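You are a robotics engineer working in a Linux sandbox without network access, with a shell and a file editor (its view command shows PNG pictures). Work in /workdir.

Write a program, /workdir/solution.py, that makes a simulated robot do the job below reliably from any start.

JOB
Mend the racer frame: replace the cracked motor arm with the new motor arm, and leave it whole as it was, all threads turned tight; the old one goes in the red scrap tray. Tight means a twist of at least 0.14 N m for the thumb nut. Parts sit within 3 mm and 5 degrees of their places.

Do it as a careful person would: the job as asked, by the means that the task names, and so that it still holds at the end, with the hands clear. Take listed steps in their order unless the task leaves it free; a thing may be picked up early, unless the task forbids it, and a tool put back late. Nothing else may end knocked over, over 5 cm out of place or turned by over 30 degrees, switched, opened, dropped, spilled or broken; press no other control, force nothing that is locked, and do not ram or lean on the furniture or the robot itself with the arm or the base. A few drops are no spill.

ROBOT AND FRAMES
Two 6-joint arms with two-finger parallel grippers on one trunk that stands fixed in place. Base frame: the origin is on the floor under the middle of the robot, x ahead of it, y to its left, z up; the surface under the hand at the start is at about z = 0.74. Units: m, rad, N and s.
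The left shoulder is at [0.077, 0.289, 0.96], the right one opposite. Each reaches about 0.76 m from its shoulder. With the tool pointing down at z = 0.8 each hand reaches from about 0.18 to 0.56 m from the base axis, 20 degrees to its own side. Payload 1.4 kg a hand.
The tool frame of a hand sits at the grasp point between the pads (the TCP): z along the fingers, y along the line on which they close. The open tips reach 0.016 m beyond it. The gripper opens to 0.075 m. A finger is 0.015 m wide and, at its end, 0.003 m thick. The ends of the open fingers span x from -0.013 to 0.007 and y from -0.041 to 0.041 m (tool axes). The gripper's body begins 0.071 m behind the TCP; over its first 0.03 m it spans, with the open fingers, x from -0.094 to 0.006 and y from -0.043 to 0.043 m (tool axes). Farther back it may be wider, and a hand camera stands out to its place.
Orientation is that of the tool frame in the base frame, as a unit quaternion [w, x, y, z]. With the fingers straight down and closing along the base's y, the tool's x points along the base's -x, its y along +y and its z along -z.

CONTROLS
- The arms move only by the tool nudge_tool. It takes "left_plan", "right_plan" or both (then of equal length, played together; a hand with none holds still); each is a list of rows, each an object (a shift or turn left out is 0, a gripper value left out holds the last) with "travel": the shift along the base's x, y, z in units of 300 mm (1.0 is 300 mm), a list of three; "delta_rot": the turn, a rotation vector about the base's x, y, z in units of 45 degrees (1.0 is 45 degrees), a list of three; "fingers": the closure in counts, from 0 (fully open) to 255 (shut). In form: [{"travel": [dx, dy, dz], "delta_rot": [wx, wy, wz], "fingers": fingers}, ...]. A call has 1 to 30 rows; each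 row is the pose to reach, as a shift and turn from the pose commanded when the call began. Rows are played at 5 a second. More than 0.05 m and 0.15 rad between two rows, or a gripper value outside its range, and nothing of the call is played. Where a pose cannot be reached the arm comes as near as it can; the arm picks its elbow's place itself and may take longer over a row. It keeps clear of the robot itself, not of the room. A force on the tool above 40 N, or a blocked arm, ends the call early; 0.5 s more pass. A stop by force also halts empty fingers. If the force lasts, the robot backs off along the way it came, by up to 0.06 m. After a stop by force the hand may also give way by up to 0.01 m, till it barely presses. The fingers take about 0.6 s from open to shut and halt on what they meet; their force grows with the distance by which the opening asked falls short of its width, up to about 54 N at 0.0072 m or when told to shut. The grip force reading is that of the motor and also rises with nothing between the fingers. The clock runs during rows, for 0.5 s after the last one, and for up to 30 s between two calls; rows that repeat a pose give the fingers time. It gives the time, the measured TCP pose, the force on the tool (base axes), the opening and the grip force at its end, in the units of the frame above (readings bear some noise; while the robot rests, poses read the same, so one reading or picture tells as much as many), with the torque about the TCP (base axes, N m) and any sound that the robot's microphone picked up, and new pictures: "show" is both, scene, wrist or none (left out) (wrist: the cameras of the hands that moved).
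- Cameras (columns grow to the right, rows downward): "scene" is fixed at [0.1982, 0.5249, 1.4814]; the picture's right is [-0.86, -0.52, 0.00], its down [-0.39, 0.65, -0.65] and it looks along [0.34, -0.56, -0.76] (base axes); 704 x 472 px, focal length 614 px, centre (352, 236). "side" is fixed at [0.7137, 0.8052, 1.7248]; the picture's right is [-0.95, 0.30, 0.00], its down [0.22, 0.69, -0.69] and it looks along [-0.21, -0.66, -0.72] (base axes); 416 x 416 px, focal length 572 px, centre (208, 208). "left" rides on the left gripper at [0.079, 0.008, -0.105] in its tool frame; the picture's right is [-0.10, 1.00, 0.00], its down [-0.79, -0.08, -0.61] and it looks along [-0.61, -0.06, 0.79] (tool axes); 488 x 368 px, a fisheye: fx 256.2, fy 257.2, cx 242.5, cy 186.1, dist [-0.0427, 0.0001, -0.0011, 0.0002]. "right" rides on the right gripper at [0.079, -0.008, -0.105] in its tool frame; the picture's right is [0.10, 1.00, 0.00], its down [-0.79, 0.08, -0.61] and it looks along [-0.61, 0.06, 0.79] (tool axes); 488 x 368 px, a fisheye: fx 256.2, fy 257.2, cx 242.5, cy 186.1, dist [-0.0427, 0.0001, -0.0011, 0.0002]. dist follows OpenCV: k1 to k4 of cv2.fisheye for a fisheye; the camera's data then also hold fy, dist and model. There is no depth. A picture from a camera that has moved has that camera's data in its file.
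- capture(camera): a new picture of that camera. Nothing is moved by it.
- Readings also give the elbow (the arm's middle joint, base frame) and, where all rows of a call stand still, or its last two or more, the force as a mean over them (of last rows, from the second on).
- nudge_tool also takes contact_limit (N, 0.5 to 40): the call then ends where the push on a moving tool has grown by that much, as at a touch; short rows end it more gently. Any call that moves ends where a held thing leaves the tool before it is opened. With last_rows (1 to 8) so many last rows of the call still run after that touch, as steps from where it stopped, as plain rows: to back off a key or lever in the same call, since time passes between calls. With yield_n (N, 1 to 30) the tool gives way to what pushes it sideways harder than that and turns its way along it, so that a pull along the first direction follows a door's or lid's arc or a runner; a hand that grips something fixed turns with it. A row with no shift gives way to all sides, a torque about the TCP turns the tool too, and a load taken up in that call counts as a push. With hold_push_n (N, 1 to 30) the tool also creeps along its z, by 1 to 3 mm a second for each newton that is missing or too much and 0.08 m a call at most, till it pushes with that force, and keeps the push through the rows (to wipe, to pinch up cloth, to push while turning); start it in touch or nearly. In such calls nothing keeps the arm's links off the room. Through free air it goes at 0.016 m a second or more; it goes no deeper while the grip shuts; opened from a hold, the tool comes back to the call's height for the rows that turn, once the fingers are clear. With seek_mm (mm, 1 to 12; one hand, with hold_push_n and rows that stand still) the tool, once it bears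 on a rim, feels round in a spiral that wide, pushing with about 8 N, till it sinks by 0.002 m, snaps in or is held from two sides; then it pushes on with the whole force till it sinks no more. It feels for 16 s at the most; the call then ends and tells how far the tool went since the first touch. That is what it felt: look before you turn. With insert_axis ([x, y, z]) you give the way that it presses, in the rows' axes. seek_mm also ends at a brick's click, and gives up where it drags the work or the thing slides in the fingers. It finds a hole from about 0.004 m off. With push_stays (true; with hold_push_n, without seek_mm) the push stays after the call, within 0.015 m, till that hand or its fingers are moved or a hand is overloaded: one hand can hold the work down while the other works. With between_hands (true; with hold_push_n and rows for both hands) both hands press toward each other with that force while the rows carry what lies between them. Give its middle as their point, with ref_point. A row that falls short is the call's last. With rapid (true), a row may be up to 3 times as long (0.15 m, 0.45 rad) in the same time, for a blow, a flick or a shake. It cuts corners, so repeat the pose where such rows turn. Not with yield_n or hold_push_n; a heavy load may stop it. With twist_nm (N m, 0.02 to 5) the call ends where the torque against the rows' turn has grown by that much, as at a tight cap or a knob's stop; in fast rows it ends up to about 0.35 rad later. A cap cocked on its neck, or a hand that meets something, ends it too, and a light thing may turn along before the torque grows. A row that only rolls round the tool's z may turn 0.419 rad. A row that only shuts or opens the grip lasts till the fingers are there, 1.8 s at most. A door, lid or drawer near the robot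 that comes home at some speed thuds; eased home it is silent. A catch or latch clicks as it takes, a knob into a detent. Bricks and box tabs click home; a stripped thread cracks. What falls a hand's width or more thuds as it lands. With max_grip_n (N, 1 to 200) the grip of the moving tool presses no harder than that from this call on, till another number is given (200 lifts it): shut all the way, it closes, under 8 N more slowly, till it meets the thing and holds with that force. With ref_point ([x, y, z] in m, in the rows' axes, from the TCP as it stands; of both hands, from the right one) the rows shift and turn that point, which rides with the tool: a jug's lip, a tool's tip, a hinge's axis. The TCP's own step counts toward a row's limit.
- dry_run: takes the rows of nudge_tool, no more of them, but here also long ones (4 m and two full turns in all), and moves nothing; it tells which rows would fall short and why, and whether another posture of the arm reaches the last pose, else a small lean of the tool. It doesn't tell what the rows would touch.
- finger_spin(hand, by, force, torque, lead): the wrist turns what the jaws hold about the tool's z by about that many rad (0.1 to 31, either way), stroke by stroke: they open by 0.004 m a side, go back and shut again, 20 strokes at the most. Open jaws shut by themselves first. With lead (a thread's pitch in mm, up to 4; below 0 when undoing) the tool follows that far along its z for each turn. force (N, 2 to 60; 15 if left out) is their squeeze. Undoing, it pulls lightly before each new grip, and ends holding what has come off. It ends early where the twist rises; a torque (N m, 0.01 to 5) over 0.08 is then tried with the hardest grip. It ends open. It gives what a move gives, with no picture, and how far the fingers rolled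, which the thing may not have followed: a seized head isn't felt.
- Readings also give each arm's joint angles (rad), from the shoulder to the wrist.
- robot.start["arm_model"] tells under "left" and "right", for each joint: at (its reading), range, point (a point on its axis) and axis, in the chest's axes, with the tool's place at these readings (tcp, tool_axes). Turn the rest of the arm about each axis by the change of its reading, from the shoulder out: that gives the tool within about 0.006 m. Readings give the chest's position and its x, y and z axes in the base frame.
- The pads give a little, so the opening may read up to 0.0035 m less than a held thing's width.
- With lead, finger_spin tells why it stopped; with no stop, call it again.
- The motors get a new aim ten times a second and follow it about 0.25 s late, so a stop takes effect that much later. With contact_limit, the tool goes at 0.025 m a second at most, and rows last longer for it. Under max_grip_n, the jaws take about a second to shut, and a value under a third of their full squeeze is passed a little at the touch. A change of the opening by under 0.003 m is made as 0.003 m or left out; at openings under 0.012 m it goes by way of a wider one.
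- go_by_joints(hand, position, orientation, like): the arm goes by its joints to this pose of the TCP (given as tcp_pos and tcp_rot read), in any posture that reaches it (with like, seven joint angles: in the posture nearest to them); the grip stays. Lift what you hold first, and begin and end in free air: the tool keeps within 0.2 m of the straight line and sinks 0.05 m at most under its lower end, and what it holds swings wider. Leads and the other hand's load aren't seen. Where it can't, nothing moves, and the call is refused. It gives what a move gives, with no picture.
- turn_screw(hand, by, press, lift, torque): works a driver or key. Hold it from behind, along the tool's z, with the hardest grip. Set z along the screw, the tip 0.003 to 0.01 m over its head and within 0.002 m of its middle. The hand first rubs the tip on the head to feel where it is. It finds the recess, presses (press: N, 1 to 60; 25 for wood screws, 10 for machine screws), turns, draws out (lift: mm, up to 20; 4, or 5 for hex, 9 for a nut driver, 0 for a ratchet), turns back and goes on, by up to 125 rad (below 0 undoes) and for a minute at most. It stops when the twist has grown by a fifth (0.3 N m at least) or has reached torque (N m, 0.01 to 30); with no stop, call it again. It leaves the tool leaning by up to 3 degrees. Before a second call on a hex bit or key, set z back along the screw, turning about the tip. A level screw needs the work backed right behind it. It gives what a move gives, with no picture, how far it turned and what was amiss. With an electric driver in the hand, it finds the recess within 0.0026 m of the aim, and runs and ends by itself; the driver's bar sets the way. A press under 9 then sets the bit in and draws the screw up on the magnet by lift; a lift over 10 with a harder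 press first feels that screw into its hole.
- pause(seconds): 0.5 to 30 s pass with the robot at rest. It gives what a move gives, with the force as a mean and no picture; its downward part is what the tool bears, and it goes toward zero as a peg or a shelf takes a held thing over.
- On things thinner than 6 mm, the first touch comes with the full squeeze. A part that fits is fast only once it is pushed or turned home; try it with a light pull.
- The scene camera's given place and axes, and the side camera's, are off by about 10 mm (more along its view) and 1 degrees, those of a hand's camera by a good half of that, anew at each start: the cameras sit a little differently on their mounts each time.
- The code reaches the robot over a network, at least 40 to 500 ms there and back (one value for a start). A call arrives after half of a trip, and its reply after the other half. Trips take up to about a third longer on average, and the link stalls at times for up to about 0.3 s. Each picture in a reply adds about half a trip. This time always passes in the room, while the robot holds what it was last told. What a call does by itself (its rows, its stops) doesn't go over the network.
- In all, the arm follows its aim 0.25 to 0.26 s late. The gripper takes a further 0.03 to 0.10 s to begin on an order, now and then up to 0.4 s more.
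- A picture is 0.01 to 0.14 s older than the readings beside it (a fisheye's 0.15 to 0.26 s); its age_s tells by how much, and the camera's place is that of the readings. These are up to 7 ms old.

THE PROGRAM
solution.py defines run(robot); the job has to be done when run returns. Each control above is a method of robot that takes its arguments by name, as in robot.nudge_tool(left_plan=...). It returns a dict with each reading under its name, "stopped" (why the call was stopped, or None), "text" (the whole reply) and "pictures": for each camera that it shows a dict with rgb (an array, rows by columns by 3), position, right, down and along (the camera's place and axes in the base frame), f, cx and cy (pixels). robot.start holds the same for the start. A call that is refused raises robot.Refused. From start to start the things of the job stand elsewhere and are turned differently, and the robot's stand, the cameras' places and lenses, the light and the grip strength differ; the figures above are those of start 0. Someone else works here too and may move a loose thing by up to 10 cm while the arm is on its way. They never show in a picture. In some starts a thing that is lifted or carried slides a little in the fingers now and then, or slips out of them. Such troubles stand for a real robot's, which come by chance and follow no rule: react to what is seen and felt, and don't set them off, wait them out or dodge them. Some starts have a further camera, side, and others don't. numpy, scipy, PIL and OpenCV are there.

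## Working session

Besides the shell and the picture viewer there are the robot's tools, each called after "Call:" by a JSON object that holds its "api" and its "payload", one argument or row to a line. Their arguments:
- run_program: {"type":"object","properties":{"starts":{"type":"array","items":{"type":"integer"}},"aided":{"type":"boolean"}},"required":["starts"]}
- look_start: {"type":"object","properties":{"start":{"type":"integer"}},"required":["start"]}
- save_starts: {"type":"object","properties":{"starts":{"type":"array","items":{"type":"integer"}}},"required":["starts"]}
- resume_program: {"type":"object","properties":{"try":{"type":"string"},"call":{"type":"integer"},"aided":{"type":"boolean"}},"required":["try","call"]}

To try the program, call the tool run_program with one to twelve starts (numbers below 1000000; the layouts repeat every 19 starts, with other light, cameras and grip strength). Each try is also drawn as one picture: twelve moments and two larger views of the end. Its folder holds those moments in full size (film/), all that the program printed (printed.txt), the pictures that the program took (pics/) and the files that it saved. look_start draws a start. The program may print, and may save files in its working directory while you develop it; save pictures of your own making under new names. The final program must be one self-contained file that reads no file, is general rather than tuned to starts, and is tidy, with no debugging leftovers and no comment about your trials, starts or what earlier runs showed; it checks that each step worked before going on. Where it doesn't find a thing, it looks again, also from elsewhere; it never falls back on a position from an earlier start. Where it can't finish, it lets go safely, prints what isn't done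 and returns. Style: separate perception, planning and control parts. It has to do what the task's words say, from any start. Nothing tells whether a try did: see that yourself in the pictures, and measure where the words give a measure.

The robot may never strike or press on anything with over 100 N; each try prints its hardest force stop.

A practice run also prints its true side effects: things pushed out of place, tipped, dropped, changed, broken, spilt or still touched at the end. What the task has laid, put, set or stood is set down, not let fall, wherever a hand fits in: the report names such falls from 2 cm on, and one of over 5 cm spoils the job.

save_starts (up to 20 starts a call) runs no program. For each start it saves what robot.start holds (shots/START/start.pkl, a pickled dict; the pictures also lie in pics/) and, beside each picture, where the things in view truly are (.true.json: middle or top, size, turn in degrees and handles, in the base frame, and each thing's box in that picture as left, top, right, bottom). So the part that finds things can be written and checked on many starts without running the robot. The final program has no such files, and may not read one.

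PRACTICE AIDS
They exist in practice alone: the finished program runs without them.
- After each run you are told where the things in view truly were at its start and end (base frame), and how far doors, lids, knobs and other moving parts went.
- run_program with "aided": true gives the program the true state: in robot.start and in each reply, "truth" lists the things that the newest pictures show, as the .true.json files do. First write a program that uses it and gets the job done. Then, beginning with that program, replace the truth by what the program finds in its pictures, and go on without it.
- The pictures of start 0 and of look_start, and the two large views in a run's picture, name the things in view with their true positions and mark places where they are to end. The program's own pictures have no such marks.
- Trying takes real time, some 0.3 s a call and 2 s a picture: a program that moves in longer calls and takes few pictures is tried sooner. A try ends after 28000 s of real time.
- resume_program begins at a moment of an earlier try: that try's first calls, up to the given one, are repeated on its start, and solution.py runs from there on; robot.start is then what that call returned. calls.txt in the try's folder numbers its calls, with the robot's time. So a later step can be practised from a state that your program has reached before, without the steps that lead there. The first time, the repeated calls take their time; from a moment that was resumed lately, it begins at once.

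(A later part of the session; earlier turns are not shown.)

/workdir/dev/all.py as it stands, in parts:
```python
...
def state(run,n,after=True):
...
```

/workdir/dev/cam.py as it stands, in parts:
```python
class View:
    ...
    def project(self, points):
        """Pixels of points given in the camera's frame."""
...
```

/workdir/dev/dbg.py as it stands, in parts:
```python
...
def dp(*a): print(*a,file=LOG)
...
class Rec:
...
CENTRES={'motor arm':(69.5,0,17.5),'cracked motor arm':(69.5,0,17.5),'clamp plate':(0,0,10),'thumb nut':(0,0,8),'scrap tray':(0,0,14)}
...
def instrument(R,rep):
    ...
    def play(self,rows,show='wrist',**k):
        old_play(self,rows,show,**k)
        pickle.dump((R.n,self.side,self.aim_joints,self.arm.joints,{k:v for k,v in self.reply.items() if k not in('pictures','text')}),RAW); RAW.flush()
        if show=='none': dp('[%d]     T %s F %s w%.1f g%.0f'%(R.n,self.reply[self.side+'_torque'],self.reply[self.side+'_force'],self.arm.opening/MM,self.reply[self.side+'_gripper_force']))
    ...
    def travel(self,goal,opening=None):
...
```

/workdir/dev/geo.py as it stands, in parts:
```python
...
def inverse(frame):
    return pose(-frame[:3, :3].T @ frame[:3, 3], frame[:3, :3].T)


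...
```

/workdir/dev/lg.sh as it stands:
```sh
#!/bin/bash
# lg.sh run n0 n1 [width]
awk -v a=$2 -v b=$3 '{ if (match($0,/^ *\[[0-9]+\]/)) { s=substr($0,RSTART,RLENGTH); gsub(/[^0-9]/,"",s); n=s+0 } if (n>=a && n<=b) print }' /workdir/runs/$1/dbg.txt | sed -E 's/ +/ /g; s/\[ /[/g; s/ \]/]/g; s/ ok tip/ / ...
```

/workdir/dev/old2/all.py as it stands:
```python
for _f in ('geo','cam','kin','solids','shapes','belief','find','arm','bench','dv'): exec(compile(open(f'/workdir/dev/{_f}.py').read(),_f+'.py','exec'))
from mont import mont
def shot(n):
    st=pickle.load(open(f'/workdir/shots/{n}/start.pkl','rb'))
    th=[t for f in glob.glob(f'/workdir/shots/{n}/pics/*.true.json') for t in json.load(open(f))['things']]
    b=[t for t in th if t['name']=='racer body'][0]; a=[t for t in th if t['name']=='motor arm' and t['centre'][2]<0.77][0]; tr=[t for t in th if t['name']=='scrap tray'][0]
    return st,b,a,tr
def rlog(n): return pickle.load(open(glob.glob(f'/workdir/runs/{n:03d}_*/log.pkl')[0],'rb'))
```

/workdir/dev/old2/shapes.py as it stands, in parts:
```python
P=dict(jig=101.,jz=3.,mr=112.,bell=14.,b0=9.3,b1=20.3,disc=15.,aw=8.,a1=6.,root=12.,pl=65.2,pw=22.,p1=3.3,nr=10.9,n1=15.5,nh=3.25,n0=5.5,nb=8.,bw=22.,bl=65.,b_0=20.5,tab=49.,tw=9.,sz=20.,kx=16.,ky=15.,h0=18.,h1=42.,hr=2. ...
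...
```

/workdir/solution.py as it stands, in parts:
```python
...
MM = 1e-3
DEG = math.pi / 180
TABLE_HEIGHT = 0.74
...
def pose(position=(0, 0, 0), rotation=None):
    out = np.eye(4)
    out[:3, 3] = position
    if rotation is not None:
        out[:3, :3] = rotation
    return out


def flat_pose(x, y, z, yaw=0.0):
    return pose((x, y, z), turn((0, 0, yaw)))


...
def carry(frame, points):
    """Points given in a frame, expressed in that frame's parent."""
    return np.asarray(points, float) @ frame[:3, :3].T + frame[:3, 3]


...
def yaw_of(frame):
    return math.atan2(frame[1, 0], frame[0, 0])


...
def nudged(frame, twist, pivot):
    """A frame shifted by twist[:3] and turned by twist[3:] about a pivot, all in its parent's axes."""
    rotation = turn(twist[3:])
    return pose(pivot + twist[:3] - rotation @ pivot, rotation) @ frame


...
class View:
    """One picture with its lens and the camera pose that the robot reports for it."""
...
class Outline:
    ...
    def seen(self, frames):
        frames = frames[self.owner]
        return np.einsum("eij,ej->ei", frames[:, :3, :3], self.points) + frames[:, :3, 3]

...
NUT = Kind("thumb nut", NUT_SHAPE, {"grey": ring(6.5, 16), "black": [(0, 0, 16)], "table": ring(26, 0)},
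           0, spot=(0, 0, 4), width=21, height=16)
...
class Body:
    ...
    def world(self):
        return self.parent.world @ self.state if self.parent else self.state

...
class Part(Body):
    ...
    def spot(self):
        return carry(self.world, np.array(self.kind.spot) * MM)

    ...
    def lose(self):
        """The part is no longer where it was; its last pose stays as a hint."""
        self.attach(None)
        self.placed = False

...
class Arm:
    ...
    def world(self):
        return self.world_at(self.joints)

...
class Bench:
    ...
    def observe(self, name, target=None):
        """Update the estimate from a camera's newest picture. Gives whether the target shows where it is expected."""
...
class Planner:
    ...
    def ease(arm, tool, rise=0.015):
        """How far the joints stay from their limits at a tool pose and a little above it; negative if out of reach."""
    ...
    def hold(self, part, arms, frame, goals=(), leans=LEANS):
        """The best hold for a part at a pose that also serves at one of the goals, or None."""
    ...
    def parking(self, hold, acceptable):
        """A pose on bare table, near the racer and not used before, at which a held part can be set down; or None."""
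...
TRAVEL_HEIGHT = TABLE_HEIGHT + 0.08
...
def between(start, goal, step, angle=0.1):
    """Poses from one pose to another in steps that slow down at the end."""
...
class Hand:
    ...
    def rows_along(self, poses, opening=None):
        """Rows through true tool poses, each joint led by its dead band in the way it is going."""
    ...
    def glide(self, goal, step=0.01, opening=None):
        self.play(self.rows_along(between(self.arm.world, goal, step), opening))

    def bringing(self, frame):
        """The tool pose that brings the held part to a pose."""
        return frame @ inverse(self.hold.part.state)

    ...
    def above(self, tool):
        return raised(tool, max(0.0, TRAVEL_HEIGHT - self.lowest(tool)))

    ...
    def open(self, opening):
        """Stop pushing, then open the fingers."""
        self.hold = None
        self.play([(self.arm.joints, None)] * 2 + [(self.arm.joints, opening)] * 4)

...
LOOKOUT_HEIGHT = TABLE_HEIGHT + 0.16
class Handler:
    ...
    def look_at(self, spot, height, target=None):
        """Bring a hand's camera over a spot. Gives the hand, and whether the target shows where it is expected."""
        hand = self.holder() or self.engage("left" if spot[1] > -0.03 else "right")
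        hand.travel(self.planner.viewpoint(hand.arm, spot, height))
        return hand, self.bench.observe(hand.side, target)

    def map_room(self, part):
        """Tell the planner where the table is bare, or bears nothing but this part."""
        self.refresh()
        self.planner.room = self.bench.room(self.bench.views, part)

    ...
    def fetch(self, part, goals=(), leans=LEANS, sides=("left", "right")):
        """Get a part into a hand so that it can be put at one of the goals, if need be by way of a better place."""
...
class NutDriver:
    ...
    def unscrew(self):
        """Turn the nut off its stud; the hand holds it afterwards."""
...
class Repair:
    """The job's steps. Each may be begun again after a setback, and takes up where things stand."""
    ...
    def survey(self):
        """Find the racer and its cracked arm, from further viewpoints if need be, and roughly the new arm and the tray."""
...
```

```bash
cd /workdir/dev; cat t61.py; for s in 83 78 94 92; do ./lg.sh 020_start$s 0 999 150 | grep DROPPED | tail -1; ls ../runs/020_start$s/pics | tail -8 | tr '\n' ' '; done; ls ../runs | tail -15; cat geo.py cam.py
```

```text
exec(open('/workdir/dev/all.py').read())
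def dropped(run):
    d=glob.glob(f'/workdir/runs/{run}*')[0]
    S=pickle.load(open(sorted(glob.glob(d+'/step*.pkl'))[-1],'rb')); rep=Repair(Fake(pickle.load(open(S['start'],'rb')))); unsnap(rep,S['snap']); B=rep.bench
    f=sorted(glob.glob(d+'/pics/*_left.png')+glob.glob(d+'/pics/*_right.png'),key=lambda f:int(f.split('/')[-1].split('_')[0]))[-1]
    name=f.split('_')[-1][:-4]; P=dict(pickle.load(open(S['start'],'rb'))['pictures'][name]); P['rgb']=cv2.imread(f)[:,:,::-1]; B.views[name]=View(P)
    part={1:B.nuts[0],2:B.nuts[1],3:B.plate,4:rep.cracked}[S['k']]
    return rep,B,name,part
if __name__=='__main__':
  ims=[]
  old=Sighting.confirm
  def conf(s,*a,**k):
    r=old(s,*a,**k); print('  %s%d/%d'%('' if r else '!',s.agreeing.sum(),s.expected.sum()),end=''); return r
  for s in (83,78,94,92,84,86,76,89,93,88,80,87):
    rep,B,name,part=dropped('020_start%d'%s); B.observe(name); t=time.time(); Sighting.confirm=conf
    ok=B.see_fallen(name,part); Sighting.confirm=old
    c={'cracked motor arm':(69.5,0,17.5),'clamp plate':(0,0,10),'thumb nut':(0,0,8)}[part.kind.name]
    print('\n',s,ok,fp(part.world@pose(np.array(c)*MM))-np.r_[(B.jig.world[:2,3]-B.jig.world[:2,3].round(2))/MM*0,0,0,0],'jig',fp(B.jig.world)[:2],'%.1fs'%(time.time()-t))
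    im=draw(B,name,1)[0:270,70:420].copy(); cv2.putText(im,str(s),(5,20),0,0.7,(255,255,255),2); ims.append(im)
  cv2.imwrite('/workdir/v/s.png',np.vstack([np.hstack(ims[i:i+4]) for i in (0,4,8)]))
[171] DROPPED [('thumb nut', [0.374, -0.008, 0.748], -92.0, 0), ('thumb nut', [0.57, 0.015, 0.777], 14.0, 180)]
211_left.json 211_left.png 212_scene.json 212_scene.png 213_side.json 213_side.png 214_left.json 214_left.png [95] DROPPED [('thumb nut', [0.525, 0.303, 0.748], -93.0, 0), ('thumb nut', [0.557, 0.157, 0.786], -160.0, 121)]
125_left.json 125_left.png 126_scene.json 126_scene.png 127_side.json 127_side.png 128_left.json 128_left.png [48] DROPPED [('thumb nut', [0.41, 0.092, 0.756], -173.0, 53), ('thumb nut', [0.532, 0.051, 0.781], -89.0, 0)]
068_left.json 068_left.png 069_scene.json 069_scene.png 070_side.json 070_side.png 071_left.json 071_left.png [57] DROPPED [('thumb nut', [0.428, 0.049, 0.787], -69.0, 0), ('thumb nut', [0.532, 0.051, 0.781], -89.0, 0)]
079_left.json 079_left.png 080_scene.json 080_scene.png 081_side.json 081_side.png 082_left.json 082_left.png 020_start92
020_start93
020_start94
021_start101
021_start102
021_start103
021_start105
021_start106
021_start107
021_start108
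021_start109
021_start110
021_start111
021_start112
021_start113
import copy
import itertools
import math
from dataclasses import dataclass
from functools import partial

import cv2
import numpy as np
from scipy.spatial import ConvexHull
from scipy.spatial.transform import Rotation

MM = 1e-3
DEG = math.pi / 180
TABLE_HEIGHT = 0.74


def turn(vector):
    """Rotation matrix of a rotation vector."""
    return cv2.Rodrigues(np.array(vector, float))[0]


def turn_of(matrix):
    """Rotation vector of a rotation matrix."""
    return Rotation.from_matrix(matrix).as_rotvec()


def pose(position=(0, 0, 0), rotation=None):
    out = np.eye(4)
    out[:3, 3] = position
    if rotation is not None:
        out[:3, :3] = rotation
    return out


def flat_pose(x, y, z, yaw=0.0):
    return pose((x, y, z), turn((0, 0, yaw)))


def inverse(frame):
    return pose(-frame[:3, :3].T @ frame[:3, 3], frame[:3, :3].T)


def carry(frame, points):
    """Points given in a frame, expressed in that frame's parent."""
    return np.asarray(points, float) @ frame[:3, :3].T + frame[:3, 3]


def raised(frame, height):
    return pose((0, 0, height)) @ frame


def yaw_of(frame):
    return math.atan2(frame[1, 0], frame[0, 0])


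def tilt_of(frame):
    return math.acos(min(1.0, frame[2, 2]))


def levelled(frame, height):
    return flat_pose(frame[0, 3], frame[1, 3], height, yaw_of(frame))


def wrap(angle):
    return (angle + math.pi) % (2 * math.pi) - math.pi


def unit(vectors):
    return vectors / (np.linalg.norm(vectors, axis=-1, keepdims=True) + 1e-12)


def ramp(values, zero, one):
    return np.clip((values - zero) / (one - zero), 0, 1)


def nudged(frame, twist, pivot):
    """A frame shifted by twist[:3] and turned by twist[3:] about a pivot, all in its parent's axes."""
    rotation = turn(twist[3:])
    return pose(pivot + twist[:3] - rotation @ pivot, rotation) @ frame


def twist_between(old, new, pivot):
    """The twist for which nudged(old, twist, pivot) equals new."""
    change = new @ inverse(old)
    return np.r_[carry(change, pivot) - pivot, turn_of(change[:3, :3])]


def offsets(frame, goal, points):
    """How far some points of a frame lie from their goals: sideways at the worst, and upward on average."""
    gaps = carry(frame, points) - carry(goal, points)
    return np.linalg.norm(gaps[:, :2], axis=1).max(), gaps[:, 2].mean()


def adjoint(frame):
    """Matrix that expresses a twist about a frame's origin, in its axes, as one of its parent."""
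    x, y, z = frame[:3, 3]
    out = np.zeros((6, 6))
    out[:3, :3] = out[3:, 3:] = frame[:3, :3]
    out[:3, 3:] = np.array([[0, -z, y], [z, 0, -x], [-y, x, 0]]) @ frame[:3, :3]
    return out


def spread(shift, angle):
    """Covariance of a twist from its standard deviations in millimetres and degrees."""
    return np.diag(np.r_[np.broadcast_to(shift, 3) * MM, np.broadcast_to(angle, 3) * DEG] ** 2)


def flat_spread(shift, angle):
    return spread((shift, shift, 0), (0, 0, angle))


class View:
    """One picture with its lens and the camera pose that the robot reports for it."""

    def __init__(self, picture):
        self.rgb = np.asarray(picture["rgb"], np.float32)
        self.focal = np.array([picture["f"], picture.get("fy", picture["f"])], float)
        self.fisheye = picture.get("model") == "fisheye"
        self.centre = np.array([picture["cx"], picture["cy"]], float) - (0.0 if self.fisheye else 0.5)
        self.dist = np.asarray(picture["dist"], float) if self.fisheye else np.zeros(4)
        axes = np.column_stack([picture["right"], picture["down"], picture["along"]])
        self.reported = pose(picture["position"], Rotation.from_matrix(axes).as_matrix())

    def _bent(self, angle):
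        square = angle * angle
        k = self.dist
        return angle * (1 + square * (k[0] + square * (k[1] + square * (k[2] + square * k[3]))))

    def project(self, points):
        """Pixels of points given in the camera's frame."""
        off_axis = np.hypot(points[..., 0], points[..., 1]) + 1e-12
        if self.fisheye:
            radius = self._bent(np.arctan2(off_axis, points[..., 2]))
        else:
            radius = off_axis / np.maximum(points[..., 2], 1e-6)
        return points[..., :2] * (radius / off_axis)[..., None] * self.focal + self.centre

    def rays(self, pixels):
        """Unit directions of pixels in the camera's frame."""
        plane = (np.asarray(pixels, float) - self.centre) / self.focal
        radius = np.linalg.norm(plane, axis=-1) + 1e-12
        angle = radius.copy() if self.fisheye else np.arctan(radius)
        for _ in range(6 if self.fisheye else 0):
            angle = np.minimum(angle + radius - self._bent(angle), 1.6)
        return np.concatenate([plane * (np.sin(angle) / radius)[..., None], np.cos(angle)[..., None]], -1)

    def shows(self, pixels, margin=4):
        height, width = self.rgb.shape[:2]
        inside = (pixels >= margin).all(-1) & (pixels[..., 0] < width - margin) & (pixels[..., 1] < height - margin)
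        if self.fisheye:
            inside &= np.linalg.norm((pixels - self.centre) / self.focal, axis=-1) < 0.96
        return inside

    def sample(self, pixels):
        """Colours at pixels of the shape (rows, columns, 2)."""
        return cv2.remap(self.rgb, pixels.astype(np.float32), None, cv2.INTER_LINEAR, borderMode=cv2.BORDER_REPLICATE)
```

```bash
cd /workdir/dev; cat mk.sh; cat > x1.py <<'E'
def run(robot):
    R=Rec(robot); pickle.dump(robot.start,open('start.pkl','wb')); R.pics.update(R.start['pictures'])
    rep=Repair(R); instrument(R,rep); H=rep.handler; B=rep.bench
    rng=np.random.default_rng(int(os.getcwd().split('start')[-1])); rep.survey(); events=[]; seen=[]
    def drop(hand):
        part=hand.hold.part; here=part.world; jig=B.jig.world[:2,3]
        if rng.random()<0.4: to=jig+rng.uniform(-0.07,0.07,2)
        else:
            H.map_room(part); to=H.planner.parking(hand.hold,lambda f:True)[:2,3]+rng.uniform(-0.02,0.02,2)
        goal=hand.bringing(flat_pose(*to,TABLE_HEIGHT,yaw_of(here)))
        if part.kind is not NUT and rng.random()<0.5: goal=pose(np.r_[to-part.spot()[:2],0])@hand.arm.world
        hand.travel(goal)
        tilt=np.r_[rng.uniform(-1,1,2)*(25 if part.kind is NUT else 15)*DEG,0]
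        top=nudged(hand.arm.world,np.r_[0,0,0,tilt],hand.arm.world[:3,3]); top=hand.above(top); hand.glide(top)
        rows=hand.rows_along(between(top,pose(np.r_[rng.uniform(-0.03,0.03,2),0])@top,0.006))
        hand.hold=None; hand.play([(j,(part.kind.width+10)*MM) for j,_ in rows]+[(rows[-1][0],None)]*8); part.lose(); last=part.spot()[:2]
        ev=dict(kind=part.kind.name,node=B.belief.nodes.index(part),last=last,views=[])
        H.look_at(last,LOOKOUT_HEIGHT); ev['views'].append(R.n); T=list(R.last.get('truth',[]))
        for name in B.fixed_cameras:
            B.views[name]=View(R.capture(camera=name)['pictures'][name]); T+=R.last.get('truth',[]); P=dict(R.pics[name]); P['rgb']=cv2.imencode('.png',np.asarray(P['rgb']))[1]; ev[name]=P
        known=[carry(p.world,np.array(CENTRES[p.kind.name])*MM) for p in B.parts if p.placed and p.kind.name==part.kind.name]+[c for k,c in seen if k==part.kind.name]
        T=[t for t in T if t['name']==part.kind.name and all(np.linalg.norm(c-t['centre'])>0.018 for c in known)]
        dp('[%d] DROPPED'%R.n,T[:1]); print(part.kind.name,[(t['centre'],t['yaw'],t.get('tilt')) for t in T[:1]])
        if T:
            ev['truth']=T[0]; spot=np.array(T[0]['centre']); seen.append((part.kind.name,spot))
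            if spot[2]>0.7:
                h,_=H.look_at(spot[:2]+rng.normal(0,0.006,2),TRAVEL_HEIGHT+max(0,spot[2]-0.76)); ev['views'].append(R.n)
                for d in (50,-50):
                    tool=nudged(h.arm.world,np.r_[0,0,0,0,0,d*DEG],spot)
                    if H.planner.ease(h.arm,tool,0)>0:
                        h.travel(tool); B.observe(h.side); ev['views'].append(R.n); break
        events.append(ev); pickle.dump(events,open('events.pkl','wb'))
    def nut(d):
        d.unscrew(); drop(d.hand)
    for f in (partial(nut,rep.drivers[0]),partial(nut,rep.drivers[1]),lambda: drop(H.fetch(B.plate)),lambda: drop(H.fetch(rep.cracked)),lambda: drop(H.fetch(B.spare))):
        for k in range(2):
            try: f(); break
            except (Setback,robot.Refused) as e: print('setback',R.n,e)
    print('end',R.n)
E
./mk.sh dv.py dbg.py x1.py; python3 -c "import ast;ast.parse(open('/workdir/solution.py').read())"
```

```text
#!/bin/bash
cd /workdir/dev; cat geo.py cam.py kin.py solids.py shapes.py belief.py fit.py find.py arm.py bench.py plan.py hand.py skills.py job.py "$@" > ../solution.py; python3 -m py_compile ../solution.py
```

Call:
{"api": "run_program", "payload": {
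  "starts": [114,115,116,117,118,119,120,121,122,123,124,125],
  "aided": true
}}

```text
start 114: the program ran to its end; ended at 675 s after 203 calls; force stops 0; side effects: none; picture: runs/022_start114/film.png
truly, at the start (base frame, m): motor arm middle [0.579, 0.001, 0.78], turned -45.0 degrees; motor arm middle [0.579, 0.099, 0.78], turned 45.0 degrees; motor arm middle [0.481, 0.099, 0.78], turned 135.0 degrees; motor arm middle [0.464, 0.253, 0.757], turned -74.0 degrees; clamp plate middle [0.53, 0.05, 0.779], turned -90.0 degrees; thumb nut middle [0.478, 0.05, 0.781], turned -90.0 degrees; thumb nut middle [0.582, 0.05, 0.781], turned -90.0 degrees; cracked motor arm middle [0.481, 0.001, 0.78], turned -135.0 degrees; red scrap tray top [0.52, -0.2, 0.744], turned -90.0 degrees; receiver box middle [0.315, 0.07, 0.755], turned -96.0 degrees; racer body middle [0.53, 0.05, 0.763], turned -90.0 degrees; scrap tray middle [0.52, -0.2, 0.754], turned -90.0 degrees
truly, at the end (base frame, m): motor arm middle [0.58, 0.002, 0.78], turned -43.0 degrees; motor arm middle [0.58, 0.099, 0.78], turned 45.0 degrees; motor arm middle [0.48, 0.099, 0.78], turned 136.0 degrees; motor arm middle [0.293, 0.094, 0.787], turned -55.0 degrees; clamp plate middle [0.36, -0.061, 0.75], turned -88.0 degrees; thumb nut middle [0.37, 0.089, 0.748], turned 167.0 degrees; thumb nut middle [0.49, -0.016, 0.756], turned -68.0 degrees; cracked motor arm middle [0.598, 0.134, 0.762], turned -144.0 degrees; red scrap tray top [0.52, -0.2, 0.744], turned -90.0 degrees; receiver box middle [0.314, 0.07, 0.755], turned -97.0 degrees; racer body middle [0.53, 0.05, 0.763], turned -90.0 degrees; scrap tray middle [0.52, -0.2, 0.754], turned -90.0 degrees
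thumb nut [([0.37, 0.089, 0.748], 167.0, 180)]
setback 91 the thumb nut was not where it was expected
thumb nut [([0.487, -0.019, 0.756], -28.0, 59)]
clamp plate [([0.36, -0.061, 0.75], -88.0, 0)]
cracked motor arm [([0.598, 0.134, 0.762], -144.0, 66)]
motor arm [([0.293, 0.094, 0.787], -55.0, 0)]
end 203

start 115: the program ran to its end; ended at 651 s after 171 calls; force stops 0; side effects: none; picture: runs/022_start115/film.png
truly, at the start (base frame, m): motor arm middle [0.529, 0.101, 0.78], turned -45.0 degrees; motor arm middle [0.529, 0.199, 0.78], turned 45.0 degrees; motor arm middle [0.431, 0.199, 0.78], turned 135.0 degrees; motor arm middle [0.431, 0.402, 0.757], turned -18.0 degrees; clamp plate middle [0.48, 0.15, 0.779], turned -90.0 degrees; thumb nut middle [0.428, 0.15, 0.781], turned -90.0 degrees; thumb nut middle [0.532, 0.15, 0.781], turned -90.0 degrees; cracked motor arm middle [0.431, 0.101, 0.78], turned -135.0 degrees; red scrap tray top [0.47, -0.1, 0.744], turned -90.0 degrees; receiver box middle [0.265, 0.17, 0.755], turned -96.0 degrees; racer body middle [0.48, 0.15, 0.763], turned -90.0 degrees; scrap tray middle [0.47, -0.1, 0.754], turned -90.0 degrees
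truly, at the end (base frame, m): motor arm middle [0.528, 0.1, 0.78], turned -46.0 degrees; motor arm middle [0.528, 0.199, 0.78], turned 46.0 degrees; motor arm middle [0.432, 0.2, 0.78], turned 134.0 degrees; motor arm middle [0.563, 0.123, 0.764], turned -29.0 degrees; clamp plate middle [0.51, 0.31, 0.763], turned -87.0 degrees; thumb nut middle [0.532, 0.305, 0.748], turned 99.0 degrees; thumb nut middle [0.509, 0.276, 0.748], turned 175.0 degrees; cracked motor arm middle [0.466, 0.094, 0.762], turned 165.0 degrees; red scrap tray top [0.47, -0.1, 0.744], turned -90.0 degrees; racer body middle [0.48, 0.15, 0.763], turned -90.0 degrees; scrap tray middle [0.47, -0.1, 0.754], turned -90.0 degrees; leaflet middle [0.79, 0.263, 0.873], turned -96.0 degrees; receiver box middle [0.265, 0.17, 0.755], turned -96.0 degrees
thumb nut [([0.532, 0.305, 0.748], 99.0, 180)]
thumb nut [([0.509, 0.276, 0.748], 175.0, 180)]
clamp plate [([0.51, 0.31, 0.763], -87.0, 11)]
cracked motor arm [([0.468, 0.097, 0.763], 169.0, 137)]
motor arm [([0.563, 0.123, 0.764], -29.0, 92)]
end 171

start 116: the program ran to its end; ended at 660 s after 183 calls; force stops 0; side effects: ar cracked was dropped, not set down; picture: runs/022_start116/film.png
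truly, at the start (base frame, m): motor arm middle [0.579, 0.101, 0.78], turned -45.0 degrees; motor arm middle [0.579, 0.199, 0.78], turned 45.0 degrees; motor arm middle [0.481, 0.199, 0.78], turned 135.0 degrees; motor arm middle [0.444, 0.424, 0.757], turned -127.0 degrees; clamp plate middle [0.53, 0.15, 0.779], turned -90.0 degrees; thumb nut middle [0.478, 0.15, 0.781], turned -90.0 degrees; thumb nut middle [0.582, 0.15, 0.781], turned -90.0 degrees; cracked motor arm middle [0.481, 0.101, 0.78], turned -135.0 degrees; red scrap tray top [0.52, -0.1, 0.744], turned -90.0 degrees; receiver box middle [0.315, 0.17, 0.755], turned -96.0 degrees; racer body middle [0.53, 0.15, 0.763], turned -90.0 degrees; scrap tray middle [0.52, -0.1, 0.754], turned -90.0 degrees
truly, at the end (base frame, m): motor arm middle [0.58, 0.102, 0.78], turned -44.0 degrees; motor arm middle [0.579, 0.2, 0.78], turned 45.0 degrees; motor arm middle [0.48, 0.199, 0.78], turned 136.0 degrees; motor arm middle [0.419, 0.162, 0.754], turned -165.0 degrees; clamp plate middle [0.484, 0.317, 0.75], turned -86.0 degrees; thumb nut middle [0.578, 0.227, 0.757], turned 47.0 degrees; thumb nut middle [0.428, 0.366, 0.748], turned 127.0 degrees; cracked motor arm middle [0.354, -0.004, 0.757], turned -159.0 degrees; red scrap tray top [0.52, -0.1, 0.744], turned -90.0 degrees; racer body middle [0.53, 0.15, 0.763], turned -89.0 degrees; receiver box middle [0.315, 0.17, 0.755], turned -96.0 degrees; scrap tray middle [0.52, -0.1, 0.754], turned -90.0 degrees; leaflet middle [0.839, 0.119, 0.873], turned -100.0 degrees
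thumb nut [([0.578, 0.227, 0.757], 47.0, 90)]
thumb nut [([0.428, 0.366, 0.748], 127.0, 180)]
clamp plate [([0.484, 0.317, 0.75], -86.0, 0)]
cracked motor arm [([0.354, -0.004, 0.757], -159.0, 0)]
motor arm [([0.419, 0.162, 0.754], -165.0, 93)]
end 183

start 117: the program ran to its end; ended at 617 s after 177 calls; force stops 0; side effects: none; picture: runs/022_start117/film.png
truly, at the start (base frame, m): motor arm middle [0.529, 0.101, 0.78], turned -45.0 degrees; motor arm middle [0.529, 0.199, 0.78], turned 45.0 degrees; motor arm middle [0.431, 0.199, 0.78], turned 135.0 degrees; motor arm middle [0.515, 0.344, 0.757], turned -107.0 degrees; clamp plate middle [0.48, 0.15, 0.779], turned -90.0 degrees; thumb nut middle [0.428, 0.15, 0.781], turned -90.0 degrees; thumb nut middle [0.532, 0.15, 0.781], turned -90.0 degrees; cracked motor arm middle [0.431, 0.101, 0.78], turned -135.0 degrees; red scrap tray top [0.47, -0.1, 0.744], turned -90.0 degrees; receiver box middle [0.265, 0.17, 0.755], turned -96.0 degrees; scrap tray middle [0.47, -0.1, 0.754], turned -90.0 degrees; racer body middle [0.48, 0.15, 0.763], turned -90.0 degrees
truly, at the end (base frame, m): motor arm middle [0.529, 0.1, 0.78], turned -46.0 degrees; motor arm middle [0.529, 0.199, 0.78], turned 46.0 degrees; motor arm middle [0.432, 0.2, 0.78], turned 133.0 degrees; motor arm middle [0.505, -0.027, 0.778], turned -173.0 degrees; clamp plate middle [0.359, 0.36, 0.75], turned -86.0 degrees; thumb nut middle [0.383, 0.292, 0.748], turned 116.0 degrees; thumb nut middle [0.303, 0.14, 0.748], turned -157.0 degrees; cracked motor arm middle [0.49, 0.117, 0.784], turned -129.0 degrees; red scrap tray top [0.47, -0.1, 0.744], turned -90.0 degrees; scrap tray middle [0.47, -0.1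, 0.754], turned -90.0 degrees; racer body middle [0.48, 0.15, 0.763], turned -90.0 degrees; receiver box middle [0.265, 0.17, 0.755], turned -96.0 degrees; leaflet middle [0.773, 0.231, 0.873], turned -78.0 degrees
thumb nut [([0.383, 0.292, 0.748], 116.0, 180)]
thumb nut [([0.303, 0.14, 0.748], -157.0, 180)]
clamp plate [([0.359, 0.36, 0.75], -86.0, 0)]
cracked motor arm [([0.49, 0.117, 0.784], -129.0, 23)]
motor arm [([0.505, -0.027, 0.778], -173.0, 17)]
end 177

start 118: the program ran to its end; ended at 626 s after 173 calls; force stops 0; side effects: ar cracked was dropped, not set down; picture: runs/022_start118/film.png
truly, at the start (base frame, m): motor arm middle [0.579, 0.101, 0.78], turned -45.0 degrees; motor arm middle [0.579, 0.199, 0.78], turned 45.0 degrees; motor arm middle [0.481, 0.199, 0.78], turned 135.0 degrees; motor arm middle [0.514, 0.387, 0.757], turned 166.0 degrees; clamp plate middle [0.53, 0.15, 0.779], turned -90.0 degrees; thumb nut middle [0.478, 0.15, 0.781], turned -90.0 degrees; thumb nut middle [0.582, 0.15, 0.781], turned -90.0 degrees; cracked motor arm middle [0.481, 0.101, 0.78], turned -135.0 degrees; red scrap tray top [0.52, -0.1, 0.744], turned -90.0 degrees; receiver box middle [0.315, 0.17, 0.755], turned -96.0 degrees; racer body middle [0.53, 0.15, 0.763], turned -90.0 degrees; scrap tray middle [0.52, -0.1, 0.754], turned -90.0 degrees
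truly, at the end (base frame, m): motor arm middle [0.58, 0.102, 0.78], turned -43.0 degrees; motor arm middle [0.579, 0.199, 0.78], turned 44.0 degrees; motor arm middle [0.48, 0.198, 0.78], turned 136.0 degrees; motor arm middle [0.432, 0.005, 0.757], turned 178.0 degrees; clamp plate middle [0.485, 0.333, 0.75], turned -92.0 degrees; thumb nut middle [0.512, 0.207, 0.756], turned 95.0 degrees; thumb nut middle [0.49, 0.373, 0.748], turned -29.0 degrees; cracked motor arm middle [0.57, 0.069, 0.754], turned -62.0 degrees; red scrap tray top [0.52, -0.102, 0.744], turned -90.0 degrees; scrap tray middle [0.52, -0.102, 0.754], turned -90.0 degrees; racer body middle [0.53, 0.15, 0.763], turned -90.0 degrees; receiver box middle [0.315, 0.17, 0.755], turned -96.0 degrees
thumb nut [([0.512, 0.207, 0.756], 95.0, 54)]
thumb nut [([0.491, 0.375, 0.748], -32.0, 0)]
clamp plate [([0.485, 0.333, 0.75], -92.0, 0)]
cracked motor arm [([0.57, 0.069, 0.754], -62.0, 93)]
motor arm [([0.432, 0.005, 0.757], 178.0, 0)]
end 173

start 119: the program ran to its end; ended at 656 s after 180 calls; force stops 0; side effects: ar cracked was dropped, not set down; picture: runs/022_start119/film.png
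truly, at the start (base frame, m): motor arm middle [0.579, 0.101, 0.78], turned -45.0 degrees; motor arm middle [0.579, 0.199, 0.78], turned 45.0 degrees; motor arm middle [0.481, 0.199, 0.78], turned 135.0 degrees; motor arm middle [0.444, 0.439, 0.757], turned -8.0 degrees; clamp plate middle [0.53, 0.15, 0.779], turned -90.0 degrees; thumb nut middle [0.478, 0.15, 0.781], turned -90.0 degrees; thumb nut middle [0.582, 0.15, 0.781], turned -90.0 degrees; cracked motor arm middle [0.481, 0.101, 0.78], turned -135.0 degrees; red scrap tray top [0.52, -0.1, 0.744], turned -90.0 degrees; receiver box middle [0.315, 0.17, 0.755], turned -96.0 degrees; racer body middle [0.53, 0.15, 0.763], turned -90.0 degrees; scrap tray middle [0.52, -0.1, 0.754], turned -90.0 degrees
truly, at the end (base frame, m): motor arm middle [0.579, 0.101, 0.78], turned -46.0 degrees; motor arm middle [0.579, 0.199, 0.78], turned 45.0 degrees; motor arm middle [0.48, 0.198, 0.78], turned 136.0 degrees; motor arm middle [0.358, 0.296, 0.757], turned 5.0 degrees; clamp plate middle [0.626, 0.158, 0.767], turned -125.0 degrees; thumb nut middle [0.275, 0.271, 0.751], turned -175.0 degrees; thumb nut middle [0.483, 0.268, 0.748], turned -11.0 degrees; cracked motor arm middle [0.605, 0.314, 0.757], turned -97.0 degrees; red scrap tray top [0.52, -0.1, 0.744], turned -90.0 degrees; receiver box middle [0.315, 0.17, 0.755], turned -96.0 degrees; racer body middle [0.53, 0.15, 0.763], turned -89.0 degrees; scrap tray middle [0.52, -0.1, 0.754], turned -90.0 degrees
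thumb nut [([0.507, 0.289, 0.751], 4.0, 90)]
thumb nut [([0.483, 0.268, 0.748], -11.0, 0)]
clamp plate [([0.625, 0.158, 0.767], -125.0, 15)]
cracked motor arm [([0.605, 0.314, 0.757], -97.0, 0)]
motor arm [([0.358, 0.296, 0.757], 5.0, 0)]
end 180

start 120: the program ran to its end; ended at 622 s after 192 calls; force stops 0; side effects: none; picture: runs/022_start120/film.png
truly, at the start (base frame, m): motor arm middle [0.529, 0.051, 0.78], turned -45.0 degrees; motor arm middle [0.529, 0.149, 0.78], turned 45.0 degrees; motor arm middle [0.431, 0.149, 0.78], turned 135.0 degrees; motor arm middle [0.506, 0.384, 0.757], turned 104.0 degrees; clamp plate middle [0.48, 0.1, 0.779], turned -90.0 degrees; thumb nut middle [0.428, 0.1, 0.781], turned -90.0 degrees; thumb nut middle [0.532, 0.1, 0.781], turned -90.0 degrees; cracked motor arm middle [0.431, 0.051, 0.78], turned -135.0 degrees; red scrap tray top [0.47, -0.15, 0.744], turned -90.0 degrees; receiver box middle [0.265, 0.12, 0.755], turned -96.0 degrees; scrap tray middle [0.47, -0.15, 0.754], turned -90.0 degrees; racer body middle [0.48, 0.1, 0.763], turned -90.0 degrees
truly, at the end (base frame, m): motor arm middle [0.529, 0.05, 0.78], turned -46.0 degrees; motor arm middle [0.529, 0.148, 0.78], turned 45.0 degrees; motor arm middle [0.431, 0.149, 0.78], turned 134.0 degrees; motor arm middle [0.48, 0.076, 0.771], turned 111.0 degrees; clamp plate middle [0.572, 0.081, 0.768], turned -72.0 degrees; thumb nut middle [0.43, 0.377, 0.751], turned 72.0 degrees; thumb nut middle [0.513, 0.238, 0.751], turned -69.0 degrees; cracked motor arm middle [0.486, 0.186, 0.769], turned -143.0 degrees; red scrap tray top [0.47, -0.15, 0.744], turned -90.0 degrees; racer body middle [0.48, 0.099, 0.763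], turned -90.0 degrees; receiver box middle [0.265, 0.12, 0.755], turned -96.0 degrees; scrap tray middle [0.47, -0.15, 0.754], turned -90.0 degrees; leaflet middle [0.801, 0.045, 0.873], turned -83.0 degrees
thumb nut [([0.43, 0.377, 0.751], 72.0, 90)]
thumb nut [([0.513, 0.238, 0.751], -69.0, 90)]
clamp plate [([0.54, 0.068, 0.777], -74.0, 11)]
cracked motor arm [([0.486, 0.186, 0.769], -143.0, 6)]
motor arm [([0.48, 0.076, 0.771], 111.0, 90)]
end 192

start 121: the program ran to its end; ended at 702 s after 212 calls; force stops 0; side effects: none; picture: runs/022_start121/film.png
truly, at the start (base frame, m): motor arm middle [0.579, 0.001, 0.78], turned -45.0 degrees; motor arm middle [0.579, 0.099, 0.78], turned 45.0 degrees; motor arm middle [0.481, 0.099, 0.78], turned 135.0 degrees; motor arm middle [0.538, 0.241, 0.757], turned 44.0 degrees; clamp plate middle [0.53, 0.05, 0.779], turned -90.0 degrees; thumb nut middle [0.478, 0.05, 0.781], turned -90.0 degrees; thumb nut middle [0.582, 0.05, 0.781], turned -90.0 degrees; cracked motor arm middle [0.481, 0.001, 0.78], turned -135.0 degrees; red scrap tray top [0.52, -0.2, 0.744], turned -90.0 degrees; receiver box middle [0.315, 0.07, 0.755], turned -96.0 degrees; scrap tray middle [0.52, -0.2, 0.754], turned -90.0 degrees; racer body middle [0.53, 0.05, 0.763], turned -90.0 degrees
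truly, at the end (base frame, m): motor arm middle [0.58, 0.002, 0.78], turned -43.0 degrees; motor arm middle [0.579, 0.099, 0.78], turned 44.0 degrees; motor arm middle [0.48, 0.099, 0.78], turned 135.0 degrees; motor arm middle [0.533, 0.097, 0.784], turned 44.0 degrees; clamp plate middle [0.341, 0.209, 0.75], turned -91.0 degrees; thumb nut middle [0.394, 0.011, 0.751], turned 104.0 degrees; thumb nut middle [0.557, 0.125, 0.754], turned 45.0 degrees; cracked motor arm middle [0.516, 0.032, 0.763], turned -142.0 degrees; red scrap tray top [0.52, -0.2, 0.744], turned -90.0 degrees; racer body middle [0.53, 0.05, 0.763], turned -90.0 degrees; receiver box middle [0.315, 0.07, 0.755], turned -96.0 degrees; leaflet middle [0.846, 0.155, 0.873], turned -86.0 degrees; scrap tray middle [0.52, -0.2, 0.754], turned -90.0 degrees
thumb nut [([0.394, 0.011, 0.751], 104.0, 90)]
thumb nut [([0.557, 0.125, 0.754], 45.0, 180)]
clamp plate [([0.341, 0.209, 0.75], -91.0, 0)]
cracked motor arm [([0.516, 0.032, 0.763], -142.0, 137)]
motor arm [([0.533, 0.097, 0.784], 44.0, 6)]
end 212

start 122: the program ran to its end; ended at 687 s after 176 calls; force stops 0; side effects: none; picture: runs/022_start122/film.png
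truly, at the start (base frame, m): motor arm middle [0.579, 0.001, 0.78], turned -45.0 degrees; motor arm middle [0.579, 0.099, 0.78], turned 45.0 degrees; motor arm middle [0.481, 0.099, 0.78], turned 135.0 degrees; motor arm middle [0.437, 0.292, 0.757], turned -145.0 degrees; clamp plate middle [0.53, 0.05, 0.779], turned -90.0 degrees; thumb nut middle [0.478, 0.05, 0.781], turned -90.0 degrees; thumb nut middle [0.582, 0.05, 0.781], turned -90.0 degrees; cracked motor arm middle [0.481, 0.001, 0.78], turned -135.0 degrees; red scrap tray top [0.52, -0.2, 0.744], turned -90.0 degrees; receiver box middle [0.315, 0.07, 0.755], turned -96.0 degrees; racer body middle [0.53, 0.05, 0.763], turned -90.0 degrees; scrap tray middle [0.52, -0.2, 0.754], turned -90.0 degrees
truly, at the end (base frame, m): motor arm middle [0.58, 0.002, 0.78], turned -43.0 degrees; motor arm middle [0.58, 0.099, 0.78], turned 45.0 degrees; motor arm middle [0.481, 0.099, 0.78], turned 136.0 degrees; motor arm middle [0.505, 0.058, 0.79], turned -148.0 degrees; clamp plate middle [0.42, 0.032, 0.767], turned -100.0 degrees; thumb nut middle [0.354, 0.075, 0.748], turned 109.0 degrees; thumb nut middle [0.462, 0.012, 0.756], turned -76.0 degrees; cracked motor arm middle [0.483, 0.001, 0.78], turned -133.0 degrees; red scrap tray top [0.52, -0.2, 0.744], turned -90.0 degrees; racer body middle [0.53, 0.05, 0.763], turned -90.0 degrees; receiver box middle [0.315, 0.07, 0.755], turned -96.0 degrees; scrap tray middle [0.52, -0.2, 0.754], turned -90.0 degrees; leaflet middle [0.835, 0.101, 0.873], turned -89.0 degrees
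thumb nut [([0.355, 0.074, 0.748], 107.0, 0)]
thumb nut [([0.457, 0.022, 0.756], -64.0, 29)]
clamp plate [([0.421, 0.034, 0.767], -102.0, 16)]
setback 152 the fingers did not get around the cracked motor arm
setback 159 the fingers did not get around the cracked motor arm
motor arm [([0.505, 0.058, 0.79], -148.0, 16)]
end 176

start 123: the program ran to its end; ended at 619 s after 162 calls; force stops 0; side effects: ar cracked was dropped, not set down; picture: runs/022_start123/film.png
truly, at the start (base frame, m): motor arm middle [0.529, 0.151, 0.78], turned -45.0 degrees; motor arm middle [0.529, 0.249, 0.78], turned 45.0 degrees; motor arm middle [0.431, 0.249, 0.78], turned 135.0 degrees; motor arm middle [0.417, 0.37, 0.757], turned -22.0 degrees; clamp plate middle [0.48, 0.2, 0.779], turned -90.0 degrees; thumb nut middle [0.428, 0.2, 0.781], turned -90.0 degrees; thumb nut middle [0.532, 0.2, 0.781], turned -90.0 degrees; cracked motor arm middle [0.431, 0.151, 0.78], turned -135.0 degrees; red scrap tray top [0.47, -0.05, 0.744], turned -90.0 degrees; receiver box middle [0.265, 0.22, 0.755], turned -96.0 degrees; scrap tray middle [0.47, -0.05, 0.754], turned -90.0 degrees; racer body middle [0.48, 0.2, 0.763], turned -90.0 degrees
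truly, at the end (base frame, m): motor arm middle [0.528, 0.151, 0.78], turned -45.0 degrees; motor arm middle [0.528, 0.249, 0.78], turned 46.0 degrees; motor arm middle [0.431, 0.249, 0.78], turned 134.0 degrees; motor arm middle [0.543, 0.066, 0.757], turned 12.0 degrees; clamp plate middle [0.518, 0.389, 0.75], turned -94.0 degrees; thumb nut middle [0.502, 0.345, 0.75], turned -108.0 degrees; cracked motor arm middle [0.339, -0.002, 0.757], turned -87.0 degrees; red scrap tray top [0.47, -0.05, 0.744], turned -90.0 degrees; scrap tray middle [0.47, -0.05, 0.754], turned -90.0 degrees; racer body middle [0.48, 0.2, 0.763], turned -90.0 degrees; leaflet middle [0.728, 0.206, 0.873], turned -87.0 degrees; receiver box middle [0.265, 0.22, 0.755], turned -96.0 degrees
thumb nut [([0.502, 0.345, 0.75], -108.0, 54)]
thumb nut [([0.233, 0.877, 0.751], 97.0, 90)]
clamp plate [([0.518, 0.389, 0.75], -94.0, 0)]
cracked motor arm [([0.339, -0.002, 0.757], -87.0, 0)]
motor arm [([0.543, 0.066, 0.757], 12.0, 0)]
end 162

start 124: the program ran to its end; ended at 653 s after 190 calls; force stops 0; side effects: ar cracked was dropped, not set down; picture: runs/022_start124/film.png
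truly, at the start (base frame, m): motor arm middle [0.529, 0.001, 0.78], turned -45.0 degrees; motor arm middle [0.529, 0.099, 0.78], turned 45.0 degrees; motor arm middle [0.431, 0.099, 0.78], turned 135.0 degrees; motor arm middle [0.246, 0.276, 0.757], turned 63.0 degrees; clamp plate middle [0.48, 0.05, 0.779], turned -90.0 degrees; thumb nut middle [0.428, 0.05, 0.781], turned -90.0 degrees; thumb nut middle [0.532, 0.05, 0.781], turned -90.0 degrees; cracked motor arm middle [0.431, 0.001, 0.78], turned -135.0 degrees; red scrap tray top [0.47, -0.2, 0.744], turned -90.0 degrees; receiver box middle [0.265, 0.07, 0.755], turned -96.0 degrees; racer body middle [0.48, 0.05, 0.763], turned -90.0 degrees; scrap tray middle [0.47, -0.2, 0.754], turned -90.0 degrees
truly, at the end (base frame, m): motor arm middle [0.53, 0.002, 0.78], turned -43.0 degrees; motor arm middle [0.529, 0.1, 0.78], turned 46.0 degrees; motor arm middle [0.43, 0.1, 0.78], turned 135.0 degrees; motor arm middle [0.423, 0.273, 0.757], turned 79.0 degrees; clamp plate middle [0.386, 0.068, 0.767], turned -48.0 degrees; thumb nut middle [0.292, 0.327, 0.75], turned 23.0 degrees; thumb nut middle [0.486, 0.011, 0.757], turned -101.0 degrees; cracked motor arm middle [0.513, 0.187, 0.757], turned 177.0 degrees; red scrap tray top [0.47, -0.2, 0.744], turned -90.0 degrees; racer body middle [0.48, 0.05, 0.763], turned -90.0 degrees; receiver box middle [0.265, 0.07, 0.755], turned -96.0 degrees; scrap tray middle [0.47, -0.2, 0.754], turned -90.0 degrees; leaflet middle [0.756, 0.169, 0.873], turned -85.0 degrees
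thumb nut [([0.289, 0.325, 0.75], 22.0, 59)]
thumb nut [([0.486, 0.011, 0.757], -101.0, 90)]
clamp plate [([0.386, 0.068, 0.768], -47.0, 16)]
cracked motor arm [([0.437, 0.237, 0.757], 167.0, 0)]
motor arm [([0.423, 0.273, 0.757], 79.0, 0)]
end 190

start 125: the program ran to its end; ended at 671 s after 196 calls; force stops 0; side effects: none; picture: runs/022_start125/film.png
truly, at the start (base frame, m): motor arm middle [0.579, 0.051, 0.78], turned -45.0 degrees; motor arm middle [0.579, 0.149, 0.78], turned 45.0 degrees; motor arm middle [0.481, 0.149, 0.78], turned 135.0 degrees; motor arm middle [0.41, 0.352, 0.757], turned -131.0 degrees; clamp plate middle [0.53, 0.1, 0.779], turned -90.0 degrees; thumb nut middle [0.478, 0.1, 0.781], turned -90.0 degrees; thumb nut middle [0.582, 0.1, 0.781], turned -90.0 degrees; cracked motor arm middle [0.481, 0.051, 0.78], turned -135.0 degrees; red scrap tray top [0.52, -0.15, 0.744], turned -90.0 degrees; receiver box middle [0.315, 0.12, 0.755], turned -96.0 degrees; racer body middle [0.53, 0.1, 0.763], turned -90.0 degrees; scrap tray middle [0.52, -0.15, 0.754], turned -90.0 degrees
truly, at the end (base frame, m): motor arm middle [0.579, 0.052, 0.78], turned -44.0 degrees; motor arm middle [0.579, 0.149, 0.78], turned 44.0 degrees; motor arm middle [0.48, 0.149, 0.78], turned 136.0 degrees; motor arm middle [0.355, -0.004, 0.751], turned -143.0 degrees; clamp plate middle [0.503, 0.237, 0.75], turned -91.0 degrees; thumb nut middle [0.591, 0.241, 0.75], turned -159.0 degrees; thumb nut middle [0.501, 0.152, 0.757], turned -165.0 degrees; cracked motor arm middle [0.482, 0.05, 0.78], turned -132.0 degrees; red scrap tray top [0.52, -0.15, 0.744], turned -90.0 degrees; receiver box middle [0.315, 0.12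, 0.755], turned -96.0 degrees; racer body middle [0.53, 0.1, 0.763], turned -89.0 degrees; scrap tray middle [0.52, -0.15, 0.754], turned -90.0 degrees
thumb nut [([0.591, 0.241, 0.75], -159.0, 54)]
thumb nut [([0.498, 0.154, 0.758], -129.0, 103)]
clamp plate [([0.503, 0.237, 0.75], -91.0, 0)]
setback 159 the cracked motor arm clings to the racer
setback 175 the cracked motor arm clings to the racer
motor arm [([0.355, -0.004, 0.751], -143.0, 93)]
end 196
```

```bash
cd /workdir/dev; cat > ev.py <<'E'
exec(open('/workdir/dev/all.py').read())
def events(kind=None,run='022'):
    for d in sorted(glob.glob(f'/workdir/runs/{run}_*')):
        for k,e in enumerate(pickle.load(open(d+'/events.pkl','rb'))):
            if 'truth' in e and (kind is None or e['kind'] in kind) and len(e['views'])>1 and e['truth']['centre'][1]<0.6:
                e['run']=d.split('/')[-1]; e['id']='%s.%d'%(e['run'][-3:],k); yield e
def load(e,v):
    rep,B,name,_,_,truth=state(e['run'],e['views'][v]); part=B.belief.nodes[e['node']]
    T=[t for t in truth if t['name']==e['kind']]; c0=np.array(e['truth']['centre'])
    t=min(T,key=lambda t:np.linalg.norm(t['centre']-c0)) if T else e['truth']
    if np.linalg.norm(t['centre']-c0)>0.1: t=e['truth']
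    body=[b for b in truth if b['name']=='racer body']
    shift=np.zeros(3)
    if body: shift[:2]=B.body.world[:2,3]-np.array(body[0]['centre'])[:2]
    return rep,B,name,part,t,np.array(t['centre'])+shift
def crop(B,name,c,h=30,sc=4,im=None):
    p=B.views[name].project(carry(inverse(B.cameras[name].world),c)); x,y=(p*sc).astype(int); h*=sc
    if im is None: im=cv2.resize((255*(B.views[name].rgb[:,:,::-1]/255)**0.8).astype(np.uint8),None,fx=sc,fy=sc,interpolation=cv2.INTER_CUBIC)
    x=np.clip(x,0,im.shape[1]); y=np.clip(y,0,im.shape[0])
    return cv2.copyMakeBorder(im,h,h,h,h,0)[y:y+2*h,x:x+2*h].copy()
def grid(ims,c,f='/workdir/v/s.png'):
    while len(ims)%c: ims.append(ims[0]*0)
    cv2.imwrite(f,np.vstack([np.hstack(ims[i:i+c]) for i in range(0,len(ims),c)]))
def label(im,s): cv2.putText(im,s,(3,14),0,0.45,(0,255,255),1); return im
if __name__=='__main__':
    ims=[]
    for e in events(['thumb nut']):
        rep,B,name,part,t,c=load(e,1); ims.append(label(crop(B,name,c,34,3),'%s t%d'%(e['id'],t.get('tilt',0))))
    grid(ims,6)
E
python3 ev.py
```

```text
(no output)
```

View /workdir/v/s.png

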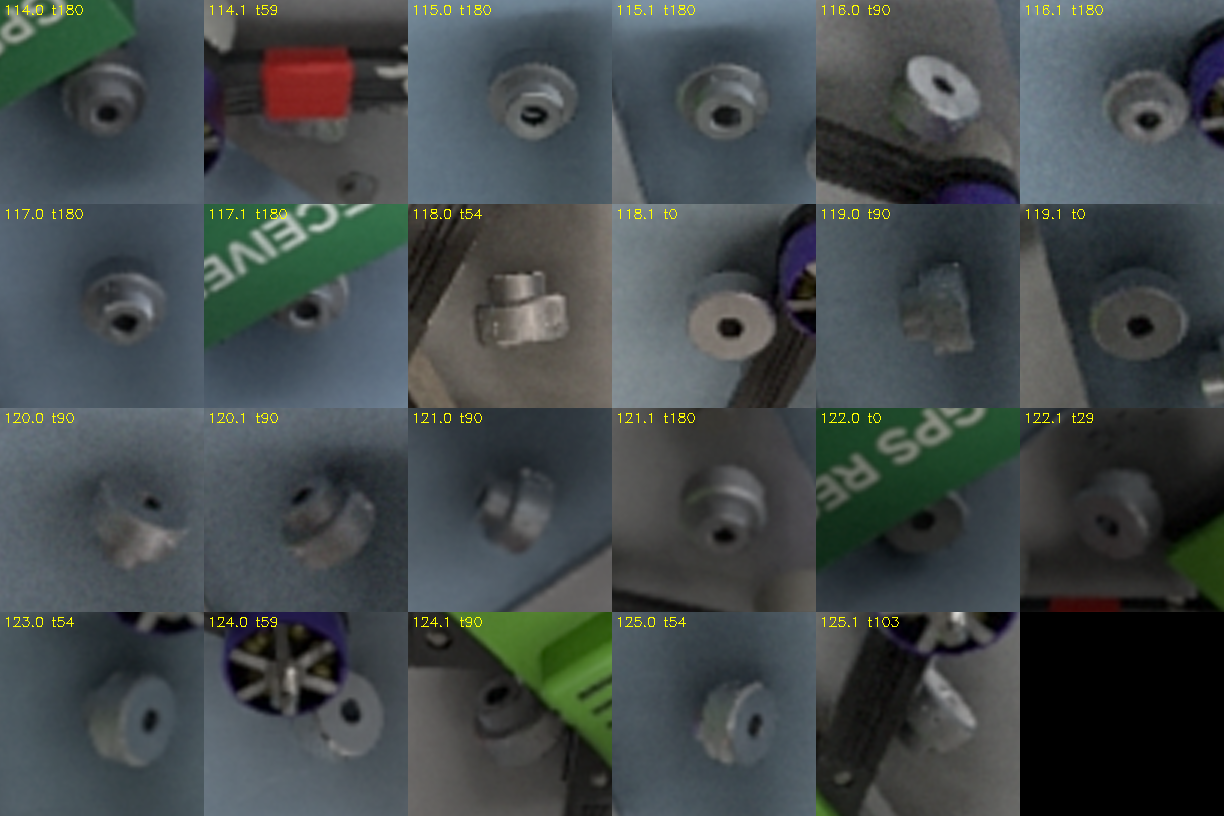

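```bash
cd /workdir/dev; cat > t63.py <<'E'
exec(open('/workdir/dev/ev.py').read().split("if __name__")[0])
ims=[]
for e in events(['motor arm','cracked motor arm','clamp plate']):
    if e['truth'].get('tilt',0)<5 and e['truth']['centre'][2]<0.76: continue
    rep,B,name,part,t,c=load(e,1); ims.append(label(crop(B,name,c,120,1),'%s t%d z%d'%(e['id'],t.get('tilt',0),1000*t['centre'][2]-740)))
grid(ims,5)
E
python3 t63.py
```

```text
(no output)
```

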